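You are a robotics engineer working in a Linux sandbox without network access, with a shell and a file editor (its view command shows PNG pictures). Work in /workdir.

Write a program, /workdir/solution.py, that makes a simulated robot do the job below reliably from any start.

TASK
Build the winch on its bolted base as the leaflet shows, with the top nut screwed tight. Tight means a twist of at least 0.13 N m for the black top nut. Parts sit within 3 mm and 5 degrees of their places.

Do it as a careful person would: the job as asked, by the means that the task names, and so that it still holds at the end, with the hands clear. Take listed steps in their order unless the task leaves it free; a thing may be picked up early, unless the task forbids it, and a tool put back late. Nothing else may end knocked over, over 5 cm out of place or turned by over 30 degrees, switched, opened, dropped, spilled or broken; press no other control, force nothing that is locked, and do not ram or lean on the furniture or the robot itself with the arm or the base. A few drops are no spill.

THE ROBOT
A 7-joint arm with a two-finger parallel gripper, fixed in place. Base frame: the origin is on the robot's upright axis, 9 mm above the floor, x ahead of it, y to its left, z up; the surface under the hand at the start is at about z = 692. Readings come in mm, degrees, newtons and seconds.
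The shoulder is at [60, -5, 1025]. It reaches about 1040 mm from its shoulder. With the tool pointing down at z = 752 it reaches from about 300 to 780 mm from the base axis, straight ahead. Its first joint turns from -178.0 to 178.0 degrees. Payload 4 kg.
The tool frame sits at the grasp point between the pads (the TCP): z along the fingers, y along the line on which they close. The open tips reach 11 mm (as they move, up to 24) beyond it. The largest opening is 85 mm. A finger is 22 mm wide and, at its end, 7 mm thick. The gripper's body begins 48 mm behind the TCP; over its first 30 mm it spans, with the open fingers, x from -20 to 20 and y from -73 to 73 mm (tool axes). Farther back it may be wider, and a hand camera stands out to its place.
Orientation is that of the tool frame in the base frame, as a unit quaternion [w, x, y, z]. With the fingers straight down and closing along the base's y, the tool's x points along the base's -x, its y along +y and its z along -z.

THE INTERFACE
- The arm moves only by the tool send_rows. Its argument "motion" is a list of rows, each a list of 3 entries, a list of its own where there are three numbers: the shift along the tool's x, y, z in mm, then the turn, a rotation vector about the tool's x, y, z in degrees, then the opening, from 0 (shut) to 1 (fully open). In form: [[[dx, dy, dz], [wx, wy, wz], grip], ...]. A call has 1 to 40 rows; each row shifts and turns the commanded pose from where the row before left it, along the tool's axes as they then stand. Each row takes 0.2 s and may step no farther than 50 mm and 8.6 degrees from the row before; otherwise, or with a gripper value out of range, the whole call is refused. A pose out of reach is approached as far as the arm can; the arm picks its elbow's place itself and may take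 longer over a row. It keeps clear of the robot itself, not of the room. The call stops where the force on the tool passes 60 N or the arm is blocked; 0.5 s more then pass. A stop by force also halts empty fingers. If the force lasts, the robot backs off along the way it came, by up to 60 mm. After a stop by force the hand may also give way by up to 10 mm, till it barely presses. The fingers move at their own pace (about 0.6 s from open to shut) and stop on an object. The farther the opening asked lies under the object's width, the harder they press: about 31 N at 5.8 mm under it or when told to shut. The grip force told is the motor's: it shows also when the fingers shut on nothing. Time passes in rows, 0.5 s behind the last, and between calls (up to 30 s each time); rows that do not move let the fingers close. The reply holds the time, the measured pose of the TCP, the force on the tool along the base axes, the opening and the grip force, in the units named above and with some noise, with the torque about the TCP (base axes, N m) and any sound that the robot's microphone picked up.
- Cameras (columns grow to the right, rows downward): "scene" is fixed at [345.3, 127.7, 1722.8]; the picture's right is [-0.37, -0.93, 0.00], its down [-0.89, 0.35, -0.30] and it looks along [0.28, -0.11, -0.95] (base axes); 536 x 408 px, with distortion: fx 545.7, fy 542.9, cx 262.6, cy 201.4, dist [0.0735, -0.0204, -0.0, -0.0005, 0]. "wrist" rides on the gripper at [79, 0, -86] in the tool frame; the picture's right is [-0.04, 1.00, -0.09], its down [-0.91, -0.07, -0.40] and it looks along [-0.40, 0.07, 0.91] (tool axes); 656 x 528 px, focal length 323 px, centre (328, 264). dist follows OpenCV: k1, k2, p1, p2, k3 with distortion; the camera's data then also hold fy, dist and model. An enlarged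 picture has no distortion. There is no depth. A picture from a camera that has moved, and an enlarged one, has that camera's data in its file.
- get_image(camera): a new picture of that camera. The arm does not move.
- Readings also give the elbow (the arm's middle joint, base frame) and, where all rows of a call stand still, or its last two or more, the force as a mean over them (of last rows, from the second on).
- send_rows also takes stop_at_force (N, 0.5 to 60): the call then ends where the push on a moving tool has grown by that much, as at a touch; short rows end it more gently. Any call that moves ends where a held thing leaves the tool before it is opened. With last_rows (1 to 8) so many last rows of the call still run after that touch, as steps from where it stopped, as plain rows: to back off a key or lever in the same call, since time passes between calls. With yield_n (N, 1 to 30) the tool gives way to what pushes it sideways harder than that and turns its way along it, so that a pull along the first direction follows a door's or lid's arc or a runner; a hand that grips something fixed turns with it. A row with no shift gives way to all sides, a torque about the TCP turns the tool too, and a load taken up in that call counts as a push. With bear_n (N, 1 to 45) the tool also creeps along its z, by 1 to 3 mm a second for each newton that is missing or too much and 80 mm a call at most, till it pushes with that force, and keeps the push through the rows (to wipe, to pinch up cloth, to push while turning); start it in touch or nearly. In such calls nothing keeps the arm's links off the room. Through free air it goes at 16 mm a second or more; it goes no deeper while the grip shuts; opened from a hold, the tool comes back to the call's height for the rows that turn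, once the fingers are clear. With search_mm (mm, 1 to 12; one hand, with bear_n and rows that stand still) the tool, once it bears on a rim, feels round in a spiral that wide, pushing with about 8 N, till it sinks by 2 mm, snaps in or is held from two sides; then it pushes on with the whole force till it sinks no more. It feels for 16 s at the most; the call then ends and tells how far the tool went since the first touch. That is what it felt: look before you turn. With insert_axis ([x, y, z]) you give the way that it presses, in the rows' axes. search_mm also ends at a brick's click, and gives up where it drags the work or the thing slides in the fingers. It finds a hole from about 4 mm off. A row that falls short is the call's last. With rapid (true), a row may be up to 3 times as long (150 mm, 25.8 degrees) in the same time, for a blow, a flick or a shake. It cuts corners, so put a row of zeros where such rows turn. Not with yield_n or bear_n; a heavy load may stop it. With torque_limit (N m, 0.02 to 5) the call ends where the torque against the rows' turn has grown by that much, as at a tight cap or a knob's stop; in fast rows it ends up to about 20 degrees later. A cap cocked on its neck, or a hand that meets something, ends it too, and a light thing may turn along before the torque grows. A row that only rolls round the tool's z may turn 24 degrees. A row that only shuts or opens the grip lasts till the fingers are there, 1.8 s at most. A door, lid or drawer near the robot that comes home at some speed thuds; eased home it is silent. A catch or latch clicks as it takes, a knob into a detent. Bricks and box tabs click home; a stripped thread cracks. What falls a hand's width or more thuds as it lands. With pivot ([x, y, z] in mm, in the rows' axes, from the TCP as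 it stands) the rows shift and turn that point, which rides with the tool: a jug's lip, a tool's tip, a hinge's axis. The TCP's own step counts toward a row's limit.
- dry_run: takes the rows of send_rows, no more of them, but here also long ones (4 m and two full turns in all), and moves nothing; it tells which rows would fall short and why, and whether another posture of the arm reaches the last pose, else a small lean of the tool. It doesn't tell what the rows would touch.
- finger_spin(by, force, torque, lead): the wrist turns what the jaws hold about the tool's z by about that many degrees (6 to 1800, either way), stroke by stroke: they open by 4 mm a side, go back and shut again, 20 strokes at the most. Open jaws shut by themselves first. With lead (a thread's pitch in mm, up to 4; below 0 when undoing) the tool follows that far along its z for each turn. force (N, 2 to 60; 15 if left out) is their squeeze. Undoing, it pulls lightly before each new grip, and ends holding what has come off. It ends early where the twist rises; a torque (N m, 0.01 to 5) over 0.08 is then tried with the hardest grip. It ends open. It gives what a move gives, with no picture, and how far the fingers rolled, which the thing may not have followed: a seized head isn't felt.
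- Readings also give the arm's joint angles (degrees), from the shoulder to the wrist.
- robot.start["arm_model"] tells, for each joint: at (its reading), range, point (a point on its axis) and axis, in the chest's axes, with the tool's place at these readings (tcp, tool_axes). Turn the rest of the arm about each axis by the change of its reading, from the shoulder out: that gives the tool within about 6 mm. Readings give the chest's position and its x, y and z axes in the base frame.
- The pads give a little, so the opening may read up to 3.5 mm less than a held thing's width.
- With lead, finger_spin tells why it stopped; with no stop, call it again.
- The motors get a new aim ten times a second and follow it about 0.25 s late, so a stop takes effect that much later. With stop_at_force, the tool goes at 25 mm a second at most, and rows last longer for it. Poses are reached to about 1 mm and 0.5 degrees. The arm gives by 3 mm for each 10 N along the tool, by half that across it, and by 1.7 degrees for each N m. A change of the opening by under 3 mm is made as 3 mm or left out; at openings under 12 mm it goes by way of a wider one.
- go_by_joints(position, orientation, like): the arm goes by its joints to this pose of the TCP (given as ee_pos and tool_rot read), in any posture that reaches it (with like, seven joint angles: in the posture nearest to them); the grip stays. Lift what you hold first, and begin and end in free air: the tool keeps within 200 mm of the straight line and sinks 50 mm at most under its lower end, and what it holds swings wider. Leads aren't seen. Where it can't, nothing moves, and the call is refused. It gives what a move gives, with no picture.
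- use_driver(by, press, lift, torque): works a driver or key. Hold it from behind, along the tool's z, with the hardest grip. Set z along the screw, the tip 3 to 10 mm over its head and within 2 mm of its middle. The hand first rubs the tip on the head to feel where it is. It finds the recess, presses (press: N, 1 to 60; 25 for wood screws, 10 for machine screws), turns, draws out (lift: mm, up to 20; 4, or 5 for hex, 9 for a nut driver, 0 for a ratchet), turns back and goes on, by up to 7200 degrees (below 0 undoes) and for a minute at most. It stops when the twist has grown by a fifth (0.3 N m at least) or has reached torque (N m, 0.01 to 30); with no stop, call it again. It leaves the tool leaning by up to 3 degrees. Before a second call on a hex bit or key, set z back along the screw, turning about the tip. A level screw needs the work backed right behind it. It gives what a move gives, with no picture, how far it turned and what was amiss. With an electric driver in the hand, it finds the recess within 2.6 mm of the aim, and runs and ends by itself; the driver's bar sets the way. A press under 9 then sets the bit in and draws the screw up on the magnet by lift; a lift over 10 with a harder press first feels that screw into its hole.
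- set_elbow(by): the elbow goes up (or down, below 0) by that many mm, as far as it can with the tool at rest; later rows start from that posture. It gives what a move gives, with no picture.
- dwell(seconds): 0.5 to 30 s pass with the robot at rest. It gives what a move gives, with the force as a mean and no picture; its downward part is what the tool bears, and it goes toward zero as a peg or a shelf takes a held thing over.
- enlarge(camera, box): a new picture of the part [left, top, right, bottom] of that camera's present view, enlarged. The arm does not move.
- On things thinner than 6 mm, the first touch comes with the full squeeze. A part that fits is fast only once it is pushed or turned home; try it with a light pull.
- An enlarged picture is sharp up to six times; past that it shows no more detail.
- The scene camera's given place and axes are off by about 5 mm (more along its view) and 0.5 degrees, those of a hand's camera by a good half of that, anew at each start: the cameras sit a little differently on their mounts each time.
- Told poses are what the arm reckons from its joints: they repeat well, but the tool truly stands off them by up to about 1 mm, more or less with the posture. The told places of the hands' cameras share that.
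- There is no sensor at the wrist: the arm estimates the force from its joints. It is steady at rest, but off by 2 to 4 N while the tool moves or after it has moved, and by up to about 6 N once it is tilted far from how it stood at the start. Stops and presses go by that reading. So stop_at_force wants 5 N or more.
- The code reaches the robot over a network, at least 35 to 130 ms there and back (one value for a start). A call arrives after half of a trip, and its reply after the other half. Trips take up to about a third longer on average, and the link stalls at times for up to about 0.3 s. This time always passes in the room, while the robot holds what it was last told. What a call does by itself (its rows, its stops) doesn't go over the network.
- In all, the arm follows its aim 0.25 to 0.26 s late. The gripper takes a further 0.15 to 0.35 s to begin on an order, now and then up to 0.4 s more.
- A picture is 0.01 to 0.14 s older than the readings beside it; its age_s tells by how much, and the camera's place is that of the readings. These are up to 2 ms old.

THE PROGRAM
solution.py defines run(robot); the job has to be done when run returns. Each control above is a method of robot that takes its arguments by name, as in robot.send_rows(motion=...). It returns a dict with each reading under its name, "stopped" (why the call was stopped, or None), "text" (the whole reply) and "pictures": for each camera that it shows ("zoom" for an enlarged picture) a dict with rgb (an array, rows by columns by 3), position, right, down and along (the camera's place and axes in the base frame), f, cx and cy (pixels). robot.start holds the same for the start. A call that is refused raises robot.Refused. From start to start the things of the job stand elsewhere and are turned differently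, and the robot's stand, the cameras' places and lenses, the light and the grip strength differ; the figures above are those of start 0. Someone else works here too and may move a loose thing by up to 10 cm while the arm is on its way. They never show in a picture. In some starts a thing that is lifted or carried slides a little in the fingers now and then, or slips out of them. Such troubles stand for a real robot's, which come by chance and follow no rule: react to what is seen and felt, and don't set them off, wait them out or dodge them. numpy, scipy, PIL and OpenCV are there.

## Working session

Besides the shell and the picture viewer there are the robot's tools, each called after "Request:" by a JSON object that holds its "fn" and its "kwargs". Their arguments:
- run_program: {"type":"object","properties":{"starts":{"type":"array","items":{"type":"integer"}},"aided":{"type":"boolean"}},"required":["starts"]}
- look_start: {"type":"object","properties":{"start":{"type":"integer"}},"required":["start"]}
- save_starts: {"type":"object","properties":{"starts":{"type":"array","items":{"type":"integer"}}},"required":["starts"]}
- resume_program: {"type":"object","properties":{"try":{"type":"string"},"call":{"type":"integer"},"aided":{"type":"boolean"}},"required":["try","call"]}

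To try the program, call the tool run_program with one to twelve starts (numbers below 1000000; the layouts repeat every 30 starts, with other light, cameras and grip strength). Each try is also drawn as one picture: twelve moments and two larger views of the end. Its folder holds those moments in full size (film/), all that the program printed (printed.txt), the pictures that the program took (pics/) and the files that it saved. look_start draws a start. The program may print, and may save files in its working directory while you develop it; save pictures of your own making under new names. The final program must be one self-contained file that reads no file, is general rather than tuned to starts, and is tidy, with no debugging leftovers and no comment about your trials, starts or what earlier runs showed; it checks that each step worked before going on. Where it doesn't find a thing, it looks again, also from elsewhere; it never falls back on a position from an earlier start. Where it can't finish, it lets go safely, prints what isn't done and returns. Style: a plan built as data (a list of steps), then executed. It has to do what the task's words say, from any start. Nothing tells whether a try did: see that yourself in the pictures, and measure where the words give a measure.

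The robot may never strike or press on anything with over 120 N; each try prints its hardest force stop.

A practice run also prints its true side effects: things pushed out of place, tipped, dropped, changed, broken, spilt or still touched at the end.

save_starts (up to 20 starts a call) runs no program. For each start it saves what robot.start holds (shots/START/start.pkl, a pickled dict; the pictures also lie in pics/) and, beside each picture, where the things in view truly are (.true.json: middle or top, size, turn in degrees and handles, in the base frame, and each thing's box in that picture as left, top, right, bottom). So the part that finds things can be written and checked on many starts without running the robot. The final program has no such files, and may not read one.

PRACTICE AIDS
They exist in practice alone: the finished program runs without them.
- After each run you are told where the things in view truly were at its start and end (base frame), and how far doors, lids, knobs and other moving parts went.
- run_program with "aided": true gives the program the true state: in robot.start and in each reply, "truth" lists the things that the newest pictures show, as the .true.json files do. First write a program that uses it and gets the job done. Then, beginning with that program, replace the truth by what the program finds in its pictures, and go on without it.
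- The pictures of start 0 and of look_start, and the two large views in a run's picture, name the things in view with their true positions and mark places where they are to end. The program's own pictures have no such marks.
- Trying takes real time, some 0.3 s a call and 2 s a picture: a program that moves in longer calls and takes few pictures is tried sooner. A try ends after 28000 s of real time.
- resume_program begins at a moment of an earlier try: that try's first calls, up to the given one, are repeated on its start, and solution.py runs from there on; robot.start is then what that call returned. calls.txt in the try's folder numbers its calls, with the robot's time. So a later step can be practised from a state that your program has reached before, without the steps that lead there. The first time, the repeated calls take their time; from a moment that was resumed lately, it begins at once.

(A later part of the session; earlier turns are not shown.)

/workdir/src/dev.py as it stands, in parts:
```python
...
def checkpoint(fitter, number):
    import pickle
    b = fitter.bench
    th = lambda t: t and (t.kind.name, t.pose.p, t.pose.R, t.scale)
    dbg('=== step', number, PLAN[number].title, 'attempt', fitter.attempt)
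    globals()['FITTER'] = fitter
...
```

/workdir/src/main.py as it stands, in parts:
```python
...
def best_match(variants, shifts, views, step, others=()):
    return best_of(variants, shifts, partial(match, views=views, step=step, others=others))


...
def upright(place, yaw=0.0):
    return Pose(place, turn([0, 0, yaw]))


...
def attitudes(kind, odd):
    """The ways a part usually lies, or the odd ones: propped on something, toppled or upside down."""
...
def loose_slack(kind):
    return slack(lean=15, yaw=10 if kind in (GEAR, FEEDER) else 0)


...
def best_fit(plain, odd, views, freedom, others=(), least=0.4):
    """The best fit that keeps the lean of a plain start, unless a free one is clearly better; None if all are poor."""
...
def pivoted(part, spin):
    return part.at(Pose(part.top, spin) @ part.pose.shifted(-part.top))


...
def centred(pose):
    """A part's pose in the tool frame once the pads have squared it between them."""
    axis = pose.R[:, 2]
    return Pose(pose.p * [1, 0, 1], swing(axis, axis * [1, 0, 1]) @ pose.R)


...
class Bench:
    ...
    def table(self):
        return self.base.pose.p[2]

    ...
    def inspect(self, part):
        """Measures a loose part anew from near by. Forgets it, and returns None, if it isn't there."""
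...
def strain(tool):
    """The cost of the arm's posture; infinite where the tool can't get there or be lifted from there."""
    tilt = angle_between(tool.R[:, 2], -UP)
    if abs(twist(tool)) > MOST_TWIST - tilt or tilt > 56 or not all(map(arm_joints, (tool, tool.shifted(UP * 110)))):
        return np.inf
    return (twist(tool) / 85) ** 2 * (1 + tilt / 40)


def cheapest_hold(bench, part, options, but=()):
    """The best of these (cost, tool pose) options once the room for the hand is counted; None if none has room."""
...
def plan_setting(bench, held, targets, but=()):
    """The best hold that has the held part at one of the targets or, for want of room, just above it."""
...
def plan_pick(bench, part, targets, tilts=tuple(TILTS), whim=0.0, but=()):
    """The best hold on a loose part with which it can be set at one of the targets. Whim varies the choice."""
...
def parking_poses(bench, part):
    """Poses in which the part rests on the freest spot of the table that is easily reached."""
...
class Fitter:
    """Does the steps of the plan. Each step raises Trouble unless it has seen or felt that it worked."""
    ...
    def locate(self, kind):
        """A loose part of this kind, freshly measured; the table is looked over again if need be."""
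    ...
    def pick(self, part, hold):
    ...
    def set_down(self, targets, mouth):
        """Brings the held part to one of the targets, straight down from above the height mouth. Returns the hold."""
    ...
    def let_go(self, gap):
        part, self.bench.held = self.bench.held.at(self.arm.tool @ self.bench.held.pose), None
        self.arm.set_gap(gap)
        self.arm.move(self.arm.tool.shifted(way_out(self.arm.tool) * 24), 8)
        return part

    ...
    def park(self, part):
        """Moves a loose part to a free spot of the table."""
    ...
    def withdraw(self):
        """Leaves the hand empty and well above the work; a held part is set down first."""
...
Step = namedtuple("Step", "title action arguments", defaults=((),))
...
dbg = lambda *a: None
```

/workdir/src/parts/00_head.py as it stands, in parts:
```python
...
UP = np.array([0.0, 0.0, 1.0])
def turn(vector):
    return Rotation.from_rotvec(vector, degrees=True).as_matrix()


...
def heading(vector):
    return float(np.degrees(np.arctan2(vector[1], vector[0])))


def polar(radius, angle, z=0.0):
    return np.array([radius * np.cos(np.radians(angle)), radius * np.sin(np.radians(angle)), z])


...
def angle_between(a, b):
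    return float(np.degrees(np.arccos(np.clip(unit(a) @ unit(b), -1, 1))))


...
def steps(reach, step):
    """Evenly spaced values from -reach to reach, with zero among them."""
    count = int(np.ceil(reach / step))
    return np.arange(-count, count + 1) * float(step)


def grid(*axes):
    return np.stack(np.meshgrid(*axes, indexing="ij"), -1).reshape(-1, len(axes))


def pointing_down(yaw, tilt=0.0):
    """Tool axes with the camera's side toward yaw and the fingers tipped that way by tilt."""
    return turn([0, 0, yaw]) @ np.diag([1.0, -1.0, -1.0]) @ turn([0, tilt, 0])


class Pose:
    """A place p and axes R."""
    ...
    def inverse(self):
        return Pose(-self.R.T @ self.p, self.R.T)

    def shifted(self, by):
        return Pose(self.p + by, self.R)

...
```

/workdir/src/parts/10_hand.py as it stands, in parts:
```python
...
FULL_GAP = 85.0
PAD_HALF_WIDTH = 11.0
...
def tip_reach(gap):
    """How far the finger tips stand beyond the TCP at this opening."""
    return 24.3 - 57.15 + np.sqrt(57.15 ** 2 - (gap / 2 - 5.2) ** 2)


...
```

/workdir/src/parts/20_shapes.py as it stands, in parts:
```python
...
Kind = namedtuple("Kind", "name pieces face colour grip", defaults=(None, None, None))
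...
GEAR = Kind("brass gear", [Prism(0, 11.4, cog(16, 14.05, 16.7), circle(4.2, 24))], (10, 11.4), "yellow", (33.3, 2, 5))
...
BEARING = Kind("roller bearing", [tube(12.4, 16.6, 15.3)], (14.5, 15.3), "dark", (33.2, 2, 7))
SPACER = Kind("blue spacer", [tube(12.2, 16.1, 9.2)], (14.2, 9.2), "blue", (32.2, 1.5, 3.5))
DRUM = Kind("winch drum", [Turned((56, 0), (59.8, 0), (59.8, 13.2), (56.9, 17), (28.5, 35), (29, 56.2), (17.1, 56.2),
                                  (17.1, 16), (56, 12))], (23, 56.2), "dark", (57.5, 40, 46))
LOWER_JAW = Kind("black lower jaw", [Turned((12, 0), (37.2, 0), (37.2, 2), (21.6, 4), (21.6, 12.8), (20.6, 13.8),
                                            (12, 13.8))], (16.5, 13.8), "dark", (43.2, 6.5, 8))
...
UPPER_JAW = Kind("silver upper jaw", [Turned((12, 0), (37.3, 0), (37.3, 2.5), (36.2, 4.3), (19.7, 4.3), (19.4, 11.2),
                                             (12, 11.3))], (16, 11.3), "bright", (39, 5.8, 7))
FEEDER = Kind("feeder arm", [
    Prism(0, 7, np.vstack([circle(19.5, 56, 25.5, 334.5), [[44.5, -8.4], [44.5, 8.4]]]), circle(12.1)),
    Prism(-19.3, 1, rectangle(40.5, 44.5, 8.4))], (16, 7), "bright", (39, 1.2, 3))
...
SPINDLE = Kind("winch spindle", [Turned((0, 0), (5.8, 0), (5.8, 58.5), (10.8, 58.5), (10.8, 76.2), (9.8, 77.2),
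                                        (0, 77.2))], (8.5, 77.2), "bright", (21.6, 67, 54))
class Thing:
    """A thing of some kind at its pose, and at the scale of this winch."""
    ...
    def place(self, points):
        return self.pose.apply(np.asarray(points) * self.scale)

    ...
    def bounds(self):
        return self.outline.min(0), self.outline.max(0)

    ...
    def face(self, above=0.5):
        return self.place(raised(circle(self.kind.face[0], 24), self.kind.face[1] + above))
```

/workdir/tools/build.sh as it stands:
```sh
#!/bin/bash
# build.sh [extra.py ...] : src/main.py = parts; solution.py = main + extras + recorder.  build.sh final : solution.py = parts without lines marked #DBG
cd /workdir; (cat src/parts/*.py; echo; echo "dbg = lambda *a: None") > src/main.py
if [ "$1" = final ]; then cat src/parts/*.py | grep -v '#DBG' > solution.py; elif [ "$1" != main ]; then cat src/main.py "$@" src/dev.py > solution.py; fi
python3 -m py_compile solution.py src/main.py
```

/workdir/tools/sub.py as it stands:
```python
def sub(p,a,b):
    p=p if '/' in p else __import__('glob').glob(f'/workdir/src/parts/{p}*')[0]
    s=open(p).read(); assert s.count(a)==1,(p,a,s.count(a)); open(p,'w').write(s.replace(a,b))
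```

View /workdir/tmp/a.png

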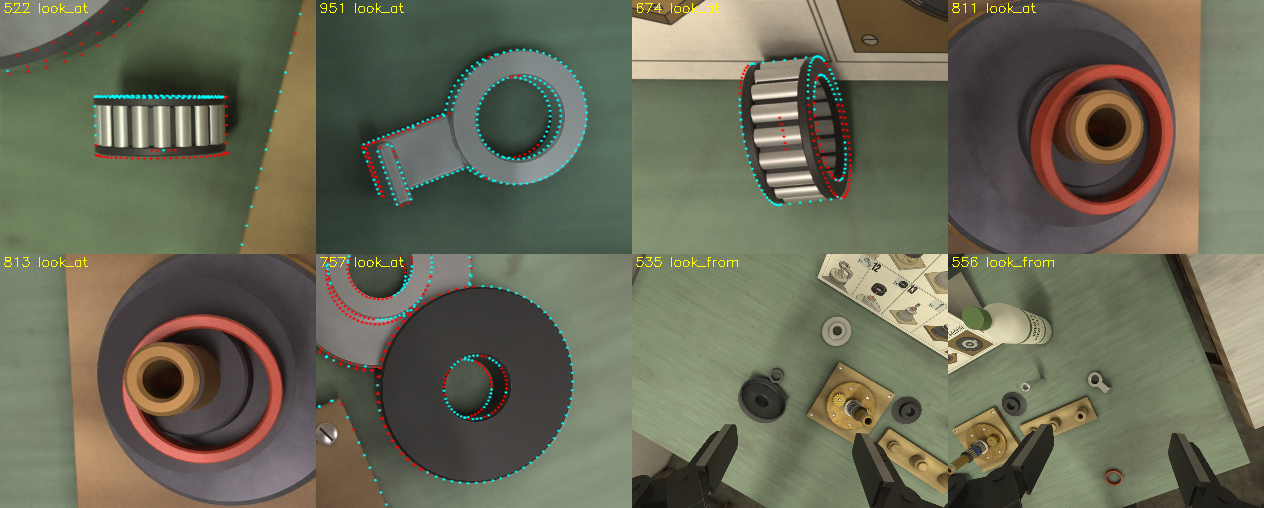

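```bash
cd /workdir && cat > tmp/e3.py <<'EOF'
import sys; sys.path.insert(0,'tools')
from sub import sub
sub('20','''    """A thing of some kind at its pose, and at the scale of this winch."""

    def __init__(self, kind, pose, scale):
        self.kind, self.pose, self.scale = kind, pose, np.array(scale, float)

    def at(self, pose):
        return Thing(self.kind, pose, self.scale)
''','''    """A thing of some kind at its pose and at the scale of this winch, with the width where it is to be held."""

    def __init__(self, kind, pose, scale, width=None):
        self.kind, self.pose, self.scale = kind, pose, np.array(scale, float)
        self.width = width or kind.grip and kind.grip[0] * scale[0]

    def at(self, pose):
        return Thing(self.kind, pose, self.scale, self.width)
''')
sub('20','''    @property
    def width(self):
        return self.kind.grip[0] * self.scale[0]

''','')
sub('20','''NUT = Kind(''','''FLANGE_WIDTH = 74.5  # of either jaw
NUT = Kind(''')
sub('35','(True, (False, True) if odd else (), 0.45)]','(True, (False, True) if odd else (), 0.4)]')
sub('35','(True, (), 0.33)','(True, (), 0.3)')
sub('35','''    """The part on its seat or anywhere above it, up to the height mouth; None if the views don't show it."""
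    spins = steps(10, 5) if seat.kind is GEAR else steps(180, 6) if seat.kind is FEEDER else [0]
    variants = [seat.at(seat.pose @ upright([0, 0, 0], spin)) for spin in spins]
    starts = [best_match(variants, np.outer(heights, UP), views, 2, others)
              for heights in ([0], np.arange(0, mouth + 3 - seat.pose.p[2]))]
    part = best_fit(starts, starts[1:], views, loose_slack(seat.kind) / 4, others, least)
''','''    """The part on its seat or caught anywhere above it, up to the height mouth; None if the views don't show it."""
    spins = steps(10, 5) if seat.kind is GEAR else steps(180, 6) if seat.kind is FEEDER else [0]
    variants = [seat.at(seat.pose @ upright([0, 0, 0], spin)) for spin in spins]
    heights = np.arange(0, mouth + 6 - seat.pose.p[2])
    level = [best_match(variants, np.outer(rises, UP), views, 2, others) for rises in ([0], heights)]
    leaning = [pivoted(level[0], turn(polar(lean, yaw))) for lean in (7, 18, 29) for yaw in range(0, 360, 45)]
    cocked = best_match(leaning, grid(steps(14, 2), steps(14, 2), heights[::3]), views, 3, others)
    part = best_fit(level, [cocked], views, loose_slack(seat.kind) / 2, others, least)
''')
sub('50','''        levels = self.table + np.arange(60, 400, 35)
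        ends = [np.unique(np.maximum(levels, pose.p[2])) for pose in (start, goal)]
''','''        rises = np.array([0, 10, 25, *range(50, 350, 35)])
        ends = [np.unique(np.minimum(pose.p[2] + rises, self.table + 380)) for pose in (start, goal)]
''')
sub('60','''def grips(part, tilt):
    """The tool's poses in the part's frame with the pads on its flanks, from the best to the worst."""
    side, axes = np.copysign(1, tilt), pointing_down(0, tilt)
    corner = np.array([-side * PAD_HALF_WIDTH, 0, tip_reach(part.width)])
''','''def grip_at(level, past_axis, tilt, width):
    """The tilted tool with the lowest corner of its pads at this level, and so far past the upright axis."""
    side, axes = np.copysign(1, tilt), pointing_down(0, tilt)
    return Pose([-side * past_axis, 0, level] - axes @ [-side * PAD_HALF_WIDTH, 0, tip_reach(width)], axes)


def grips(part, tilt):
    """The tool's poses in the part's frame with the pads on its flanks, from the best to the worst."""
''')
sub('60','''        yield Pose([-side * past_axis, 0, level] - axes @ corner, axes)
''','''        yield grip_at(level, past_axis, tilt, part.width)
''')
sub('60','for early in (0, 4, 8, 14):','for early in (0, 4, 8, 14, 20):')
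sub('60','''def lying_on(bench, part):''','''def righted(held):
    """The axes nearest to upright that the hand can give a held part; None if it wouldn't fall upright from there."""
    axes = max((pointing_down(0, tilt) @ held.pose.R for tilt in steps(55, 5)), key=lambda axes: axes[2, 2])
    tipping = heading([held.kind.face[1] * held.scale[2], held.width])
    return axes if angle_between(axes[:, 2], UP) < tipping - 2 else None


def plan_righting(bench, part, whim):
    """The best hold on a toppled part, if possible one by which it can be tipped upright."""
    level, yaws = max(part.kind.grip[1:]), heading(part.pose.R[:, 2]) + np.array([0, 180])
    if part.kind is FEEDER:
        yaws = part.pose.yaw + 180 + steps(28, 14)
    elif part.kind in (LOWER_JAW, UPPER_JAW):
        level, yaws, part.width = 1.0, steps(180, 15), FLANGE_WIDTH * part.scale[0]
    if part.width > FULL_GAP - 2 or part.kind is DRUM:
        return None
    middle, options = part.place(UP * level), []
    depth = min(7, middle[2] - part.bounds[0][2] - 1.5, middle[2] - bench.table - 1.2)
    for yaw, (tilt, past_axis) in product(yaws, ((0, 11), (25, 5), (-25, 5), (35, 2.5), (-35, 2.5), (50, 0))):
        tool = upright(middle, yaw) @ grip_at(-depth, past_axis, tilt, part.width)
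        axes = righted(part.at(tool.inverse() @ part.pose))
        cost = 12 if axes is None else angle_between(axes[:, 2], UP) / 20
        options.append((cost + strain(tool) + whim * np.random.random(), tool))
    return cheapest_hold(bench, part, options)


def lying_on(bench, part):''')
sub('60','''def parking_poses(bench, part):
    """Poses in which the part rests on the freest spot of the table that is easily reached."""''','''def parking_poses(bench, part, axes=None):
    """Poses of the part on the freest spot of the table that is easily reached, lying as usual or with these axes."""''')
sub('60','''attitudes(part.kind, False)[0]))''','''attitudes(part.kind, False)[0] if axes is None else axes))''')
sub('70','''        self.attempt = 0
''','''        self.attempt = 0
        self.lay = None  # the axes that the held part had on the table
''')
sub('70','''        bench.held = part.at(centred(arm.tool.inverse() @ seen.pose))
''','''        bench.held, self.lay = part.at(centred(arm.tool.inverse() @ seen.pose)), part.pose.R
''')
sub('70','''        bench.held = seen.at(arm.tool.inverse() @ seen.pose)''','''        bench.held = expected.at(arm.tool.inverse() @ seen.pose)''')
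sub('70','''        """Sets the held part on a free spot of the table."""
        poses = parking_poses(self.bench, self.bench.held)
        self.bench.loose.insert(0, self.let_go(self.set_down(poses, poses[0].p[2] + 5).gap))
''','''        """Sets the held part on a free spot of the table: upright, else tipping that way, else as it lay before."""
        bench = self.bench
        for axes in (None, righted(bench.held), self.lay):
            poses = parking_poses(bench, bench.held, axes)
            if plan_setting(bench, bench.held, poses):
                break
        part = self.let_go(self.set_down(poses, poses[0].p[2] + 5).gap)
        dbg("parked lean %.0f low %.1f" % (part.pose.lean, part.bounds[0][2] - bench.table))  #DBG
        if axes is None:
            bench.loose.insert(0, part)
        else:
            bench.stale = True
''')
sub('70','''        seen = self.bench.inspect(part)
        hold = seen and plan_pick(self.bench, seen, parking_poses(self.bench, seen), whim=self.attempt)
        if not hold:
            self.bench.stale = True
''','''        bench = self.bench
        seen = bench.inspect(part)
        hold = seen and plan_pick(bench, seen, parking_poses(bench, seen), whim=self.attempt)
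        if seen and not hold and seen.pose.lean > 50:
            hold = plan_righting(bench, seen, self.attempt)
        if not hold:
            bench.stale = True
''')
sub('70','''            rise = UP * (mouth + 11 - target.pose.p[2])''','''            rise = UP * (max(mouth - target.pose.p[2], 0) + 11)''')
sub('70','''        for _ in range(4):
            surveyed''','''        for _ in range(2):
            surveyed''')
EOF
python3 tmp/e3.py && cat > src/dev_topple.py <<'EOF'

# dev only: a short plan in which parts are first laid down toppled or upside down, to exercise the righting
def _topple(self, kind, lean):
    b = self.bench
    if self.attempt: return
    part = self.locate(kind)
    if kind in (FEEDER, LOWER_JAW, UPPER_JAW):
        self.park(part); part = self.locate(kind)
    rng = np.random.default_rng()
    for _ in range(30):
        poses = parking_poses(b, part, turn([0, -lean, 0])); k = rng.integers(24); poses = [p.shifted(UP * 6 * (lean > 95)) for p in poses[k:k + 2]]
        hold = plan_pick(b, part, poses, (50, -50))
        if hold: break
    else:
        dbg('CANNOT TOPPLE', kind.name); return
    self.pick(part, hold)
    self.let_go(self.set_down(poses, poses[0].p[2] + 5).gap if lean < 95 else 85); b.stale = True
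    dbg('TOPPLED', kind.name)
_by = {s.arguments[0].name: s for s in PLAN[::-1] if s.arguments}
_all = [s.arguments[0] for s in PLAN if s.arguments]
_init = Fitter.__init__
Fitter.__init__ = lambda self, robot, kinds: _init(self, robot, _all)
PLAN = [PLAN[0],
        Step('topple bearing', _topple, (BEARING, 90)), Step('topple nut', _topple, (NUT, 90)), Step('topple spindle', _topple, (SPINDLE, 85)),
        Step('topple feeder', _topple, (FEEDER, 105)), Step('topple jaw', _topple, (LOWER_JAW, 105)),
        Step('jaw', Fitter.mount, (LOWER_JAW, (0, 0, 32.2))), Step('bearing', Fitter.mount, (BEARING, (0, 0, 46))), Step('bearing', Fitter.mount, (BEARING, (0, 0, 61.2))),
        Step('spacer', Fitter.mount, (SPACER, (0, 0, 76.4))), Step('feeder', Fitter.mount, (FEEDER, (0, 0, 85.6))), _by[NUT.name], _by[SPINDLE.name], PLAN[-1]]
ATTEMPTS = 3
def run(robot):
    fitter = Fitter(robot, [])
    for number, step in enumerate(PLAN):
        for fitter.attempt in range(ATTEMPTS):
            checkpoint(fitter, number)
            try:
                step.action(fitter, *step.arguments)
                break
            except (Trouble, robot.Refused) as trouble:
                print(f"{step.title}: {trouble}")
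                fitter.withdraw()
EOF
tools/build.sh src/dev_topple.py
```

```text
(no output)
```

Request:
{"fn": "run_program", "kwargs": {"starts": [1,4,7,9], "aided": true}}

```text
start 1: the program ran to its end; ended at 1687 s after 1379 calls; force stops 0; side effects: none; picture: runs/019_start1/film.png
truly, at the start (base frame, mm): brass gear middle [188.0, -331.0, 705.0], turned -159.0 degrees; brass gear middle [357.0, -634.0, 705.0], turned 81.0 degrees; white thrust washer middle [-154.0, -364.0, 720.0], turned 170.0 degrees; roller bearing middle [68.0, -340.0, 707.0], turned 92.0 degrees; roller bearing middle [-183.0, -553.0, 707.0], turned 111.0 degrees; blue spacer middle [-100.0, -500.0, 704.0], turned 8.0 degrees; winch drum middle [146.0, -528.0, 727.0], turned 157.0 degrees; black lower jaw middle [-321.0, -536.0, 706.0], turned -1.0 degrees; red stripper ring middle [289.0, -367.0, 704.0], turned -24.0 degrees; silver upper jaw middle [330.0, -498.0, 705.0], turned 87.0 degrees; feeder arm middle [-112.0, -647.0, 704.0], turned 73.0 degrees; winch spindle middle [-166.0, -596.0, 737.0], turned -73.0 degrees; black top nut middle [275.0, -567.0, 706.0], turned -160.0 degrees; bottle cap middle [466.0, -324.0, 877.0], turned -29.0 degrees; vinegar bottle middle [466.0, -324.0, 791.0], turned -29.0 degrees
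truly, at the end (base frame, mm): brass gear middle [188.0, -331.0, 705.0], turned -159.0 degrees; brass gear middle [357.0, -634.0, 705.0], turned 81.0 degrees; white thrust washer middle [-154.0, -364.0, 720.0], turned 170.0 degrees; roller bearing middle [-1.0, -505.0, 738.0], turned 31.0 degrees; roller bearing middle [-1.0, -505.0, 753.0], turned 141.0 degrees; blue spacer middle [-1.0, -505.0, 765.0], turned 82.0 degrees; winch drum middle [146.0, -528.0, 727.0], turned 157.0 degrees; black lower jaw middle [-321.0, -536.0, 706.0], turned -1.0 degrees; red stripper ring middle [289.0, -367.0, 704.0], turned -24.0 degrees; silver upper jaw middle [330.0, -498.0, 705.0], turned 87.0 degrees; feeder arm middle [-10.0, -504.0, 765.0], turned 175.0 degrees; winch spindle middle [-1.0, -505.0, 793.0], turned 106.0 degrees; black top nut middle [-1.0, -505.0, 817.0], turned 81.0 degrees; winch leaflet middle [-14.0, -773.0, 814.0], turned 176.0 degrees; bottle cap middle [466.0, -324.0, 877.0], turned -29.0 degrees; wooden parts holder middle [-220.0, -345.0, 719.0], turned 164.0 degrees
                                                                                                                                                                                                                                                                                                                                                                                                                                                                                                                                                                                                                                                                                                                                                                                                                                                                                                                                                                                                                                                                                                                                                                                                                                                                                                                                              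                                                                                                                                                                                                                                                                                                                                                                                                                                                                                                                                                                                                                                                                                                                                                                                                                                                                                                                                                                                                                                                                                                                                                                                                                             
real 1779 s, cpu 797 s

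start 4: the program ran to its end; ended at 675 s after 400 calls; force stops 0; side effects: none; picture: runs/019_start4/film.png
truly, at the start (base frame, mm): brass gear middle [415.0, 138.0, 706.0], turned 80.0 degrees; brass gear middle [469.0, 13.0, 706.0], turned -78.0 degrees; white thrust washer middle [595.0, -7.0, 721.0], turned 115.0 degrees; roller bearing middle [843.0, 7.0, 708.0], turned -58.0 degrees; roller bearing middle [357.0, 298.0, 708.0], turned -6.0 degrees; blue spacer middle [421.0, 291.0, 705.0], turned 137.0 degrees; winch drum middle [667.0, 322.0, 728.0], turned -63.0 degrees; black lower jaw middle [705.0, -65.0, 707.0], turned -82.0 degrees; red stripper ring middle [734.0, -137.0, 705.0], turned 42.0 degrees; silver upper jaw middle [584.0, 409.0, 706.0], turned 95.0 degrees; feeder arm middle [494.0, -149.0, 705.0], turned -156.0 degrees; winch spindle middle [628.0, -230.0, 738.0], turned -123.0 degrees; black top nut middle [483.0, 192.0, 707.0], turned -79.0 degrees
truly, at the end (base frame, mm): brass gear middle [415.0, 138.0, 706.0], turned 80.0 degrees; brass gear middle [469.0, 13.0, 706.0], turned -78.0 degrees; white thrust washer middle [595.0, -7.0, 721.0], turned 115.0 degrees; roller bearing middle [602.0, 134.0, 766.0], turned -89.0 degrees; roller bearing middle [603.0, 134.0, 752.0], turned -66.0 degrees; winch drum middle [667.0, 322.0, 728.0], turned -63.0 degrees; black lower jaw middle [603.0, 135.0, 738.0], turned -67.0 degrees; red stripper ring middle [734.0, -137.0, 705.0], turned 42.0 degrees; silver upper jaw middle [584.0, 409.0, 706.0], turned 95.0 degrees; feeder arm middle [606.0, 123.0, 777.0], turned -77.0 degrees; winch spindle middle [603.0, 134.0, 793.0], turned -91.0 degrees; black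 top nut middle [603.0, 134.0, 816.0], turned 175.0 degrees; wooden parts holder middle [612.0, -81.0, 720.0], turned -77.0 degrees; winch leaflet middle [863.0, 254.0, 823.0], turned -78.0 degrees; bottle cap middle [927.0, -166.0, 888.0], turned -150.0 degrees
                                                                                                                                                                                                                                                                                                                                                                                                                                                                                                                                                                                                                                                                                                                                                                                                                                                                                                                                                                                                                                                                                                                                                                                                                                                                                                                                                                                                                                                                                                                                                                                                                                                                                                                                                                                                                                                                                                                                                                                                                                                                                                                                                                                                                         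                                                                                                                                                                                                                                                                                                                                                   
real 585 s, cpu 102 s

start 7: the program ran to its end; ended at 590 s after 350 calls; force stops 0; side effects: none; picture: runs/019_start7/film.png
truly, at the start (base frame, mm): brass gear middle [682.0, -282.0, 751.0], turned -40.0 degrees; brass gear middle [577.0, -293.0, 751.0], turned -43.0 degrees; white thrust washer middle [509.0, -124.0, 768.0], turned 60.0 degrees; roller bearing middle [620.0, 199.0, 753.0], turned -40.0 degrees; roller bearing middle [505.0, 233.0, 753.0], turned 72.0 degrees; blue spacer middle [720.0, 95.0, 750.0], turned 140.0 degrees; winch drum middle [598.0, 448.0, 776.0], turned 171.0 degrees; black lower jaw middle [653.0, 278.0, 753.0], turned -56.0 degrees; red stripper ring middle [619.0, -120.0, 750.0], turned 5.0 degrees; silver upper jaw middle [382.0, 52.0, 751.0], turned -109.0 degrees; feeder arm middle [388.0, -75.0, 750.0], turned -89.0 degrees; winch spindle middle [672.0, -87.0, 788.0], turned 7.0 degrees; black top nut middle [497.0, 179.0, 752.0], turned -81.0 degrees
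truly, at the end (base frame, mm): brass gear middle [682.0, -282.0, 751.0], turned -40.0 degrees; brass gear middle [577.0, -293.0, 751.0], turned -43.0 degrees; white thrust washer middle [509.0, -124.0, 768.0], turned 60.0 degrees; roller bearing middle [567.0, 42.0, 821.0], turned -55.0 degrees; roller bearing middle [567.0, 42.0, 804.0], turned 27.0 degrees; winch drum middle [598.0, 448.0, 776.0], turned 171.0 degrees; black lower jaw middle [566.0, 42.0, 788.0], turned -83.0 degrees; red stripper ring middle [619.0, -120.0, 750.0], turned 5.0 degrees; silver upper jaw middle [382.0, 52.0, 751.0], turned -109.0 degrees; feeder arm middle [568.0, 30.0, 833.0], turned -89.0 degrees; winch spindle middle [567.0, 42.0, 851.0], turned 144.0 degrees; black top nut middle [567.0, 42.0, 879.0], turned 166.0 degrees; winch leaflet middle [874.0, 48.0, 897.0], turned -89.0 degrees; wooden parts holder middle [490.0, -204.0, 767.0], turned -103.0 degrees
                                                                                                                                                                                                                                                                                                                                                                                                                                                                                                                                                                                                                                                                                                                                                                                                                                                                                                                                                                                                                                                                                                                                                                                                                                                                                                                                                                                                                                                                                           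                                                                                                                                                                                                                                                                                                                                                                                                                                                                                                                                                                                                                                                                                                                                                                                                                                                                                                                                                                                                                                                                                 
real 574 s, cpu 129 s

start 9: the program ran to its end; ended at 643 s after 373 calls; force stops 0; side effects: none; picture: runs/019_start9/film.png
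truly, at the start (base frame, mm): brass gear middle [398.0, -60.0, 665.0], turned 36.0 degrees; brass gear middle [723.0, 59.0, 665.0], turned 107.0 degrees; white thrust washer middle [534.0, -79.0, 681.0], turned -119.0 degrees; roller bearing middle [618.0, 277.0, 667.0], turned -163.0 degrees; roller bearing middle [457.0, 351.0, 667.0], turned -54.0 degrees; blue spacer middle [545.0, 189.0, 664.0], turned -17.0 degrees; winch drum middle [426.0, 167.0, 689.0], turned -174.0 degrees; black lower jaw middle [628.0, -75.0, 666.0], turned -27.0 degrees; red stripper ring middle [296.0, -183.0, 664.0], turned -21.0 degrees; silver upper jaw middle [734.0, 164.0, 665.0], turned -46.0 degrees; feeder arm middle [547.0, -310.0, 664.0], turned -162.0 degrees; winch spindle middle [637.0, -187.0, 700.0], turned -57.0 degrees; black top nut middle [572.0, 257.0, 666.0], turned 147.0 degrees
truly, at the end (base frame, mm): brass gear middle [398.0, -60.0, 665.0], turned 36.0 degrees; brass gear middle [723.0, 59.0, 665.0], turned 107.0 degrees; white thrust washer middle [534.0, -79.0, 681.0], turned -119.0 degrees; roller bearing middle [583.0, 60.0, 731.0], turned 167.0 degrees; roller bearing middle [583.0, 60.0, 715.0], turned -103.0 degrees; blue spacer middle [583.0, 60.0, 744.0], turned -32.0 degrees; winch drum middle [426.0, 167.0, 689.0], turned -174.0 degrees; black lower jaw middle [583.0, 59.0, 700.0], turned -12.0 degrees; red stripper ring middle [296.0, -183.0, 664.0], turned -21.0 degrees; silver upper jaw middle [734.0, 164.0, 665.0], turned -46.0 degrees; feeder arm middle [582.0, 48.0, 743.0], turned -97.0 degrees; winch spindle middle [583.0, 60.0, 761.0], turned -144.0 degrees; black top nut middle [583.0, 60.0, 786.0], turned 20.0 degrees; wooden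 parts holder middle [522.0, -152.0, 680.0], turned -99.0 degrees; winch leaflet middle [888.0, 35.0, 778.0], turned -98.0 degrees
                                                                                                                                                                                                                                                                                                                                                                                                                                                                                                                                                                                                                                                                                                                                                                                                                                                                                                                                                                                                                                                                                                                                                                                                                                                                                                                                                                                                                                                                                                                                                                                                                                                                                                                                                                                                                                                                                                                                                                                                                                                                                                                                                                                                                                                                                                                                                             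                                                                                                                                                                                                               
real 598 s, cpu 122 s
```

```bash
cd /workdir && ls && ls tools src src/parts && wc -l src/parts/*.py && cat tools/rep.sh
```

```text
__pycache__
pics
runs
shots
solution.py
src
start0
tmp
tools
src:
__pycache__
dev.py
dev_drop.py
dev_topple.py
exp2.py
explib.py
main.py
parts
survey_exp.py

src/parts:
00_head.py
10_hand.py
20_shapes.py
30_vision.py
35_find.py
40_arm.py
50_bench.py
60_grasp.py
70_steps.py

tools:
build.sh
calls.py
draw.py
fit0.py
joints.py
load.py
mont.py
nut.py
offl.py
rep.sh
show.py
showshots.py
stock.py
sub.py
truths.py
  107 src/parts/00_head.py
  101 src/parts/10_hand.py
  174 src/parts/20_shapes.py
  270 src/parts/30_vision.py
  281 src/parts/35_find.py
   59 src/parts/40_arm.py
  257 src/parts/50_bench.py
  152 src/parts/60_grasp.py
  292 src/parts/70_steps.py
 1693 total
#!/bin/bash
# rep.sh RUN : the notable lines of each try
for d in /workdir/runs/$1_*; do echo "--- $(basename $d)"; grep -v "^  #[0-9]*  \|=== step\| pick \|^ *$" $d/printed.txt | grep -v "stock 13 missing \[\]" | sed 's/  */ /g' | cut -c1-${2:-170}; done
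```

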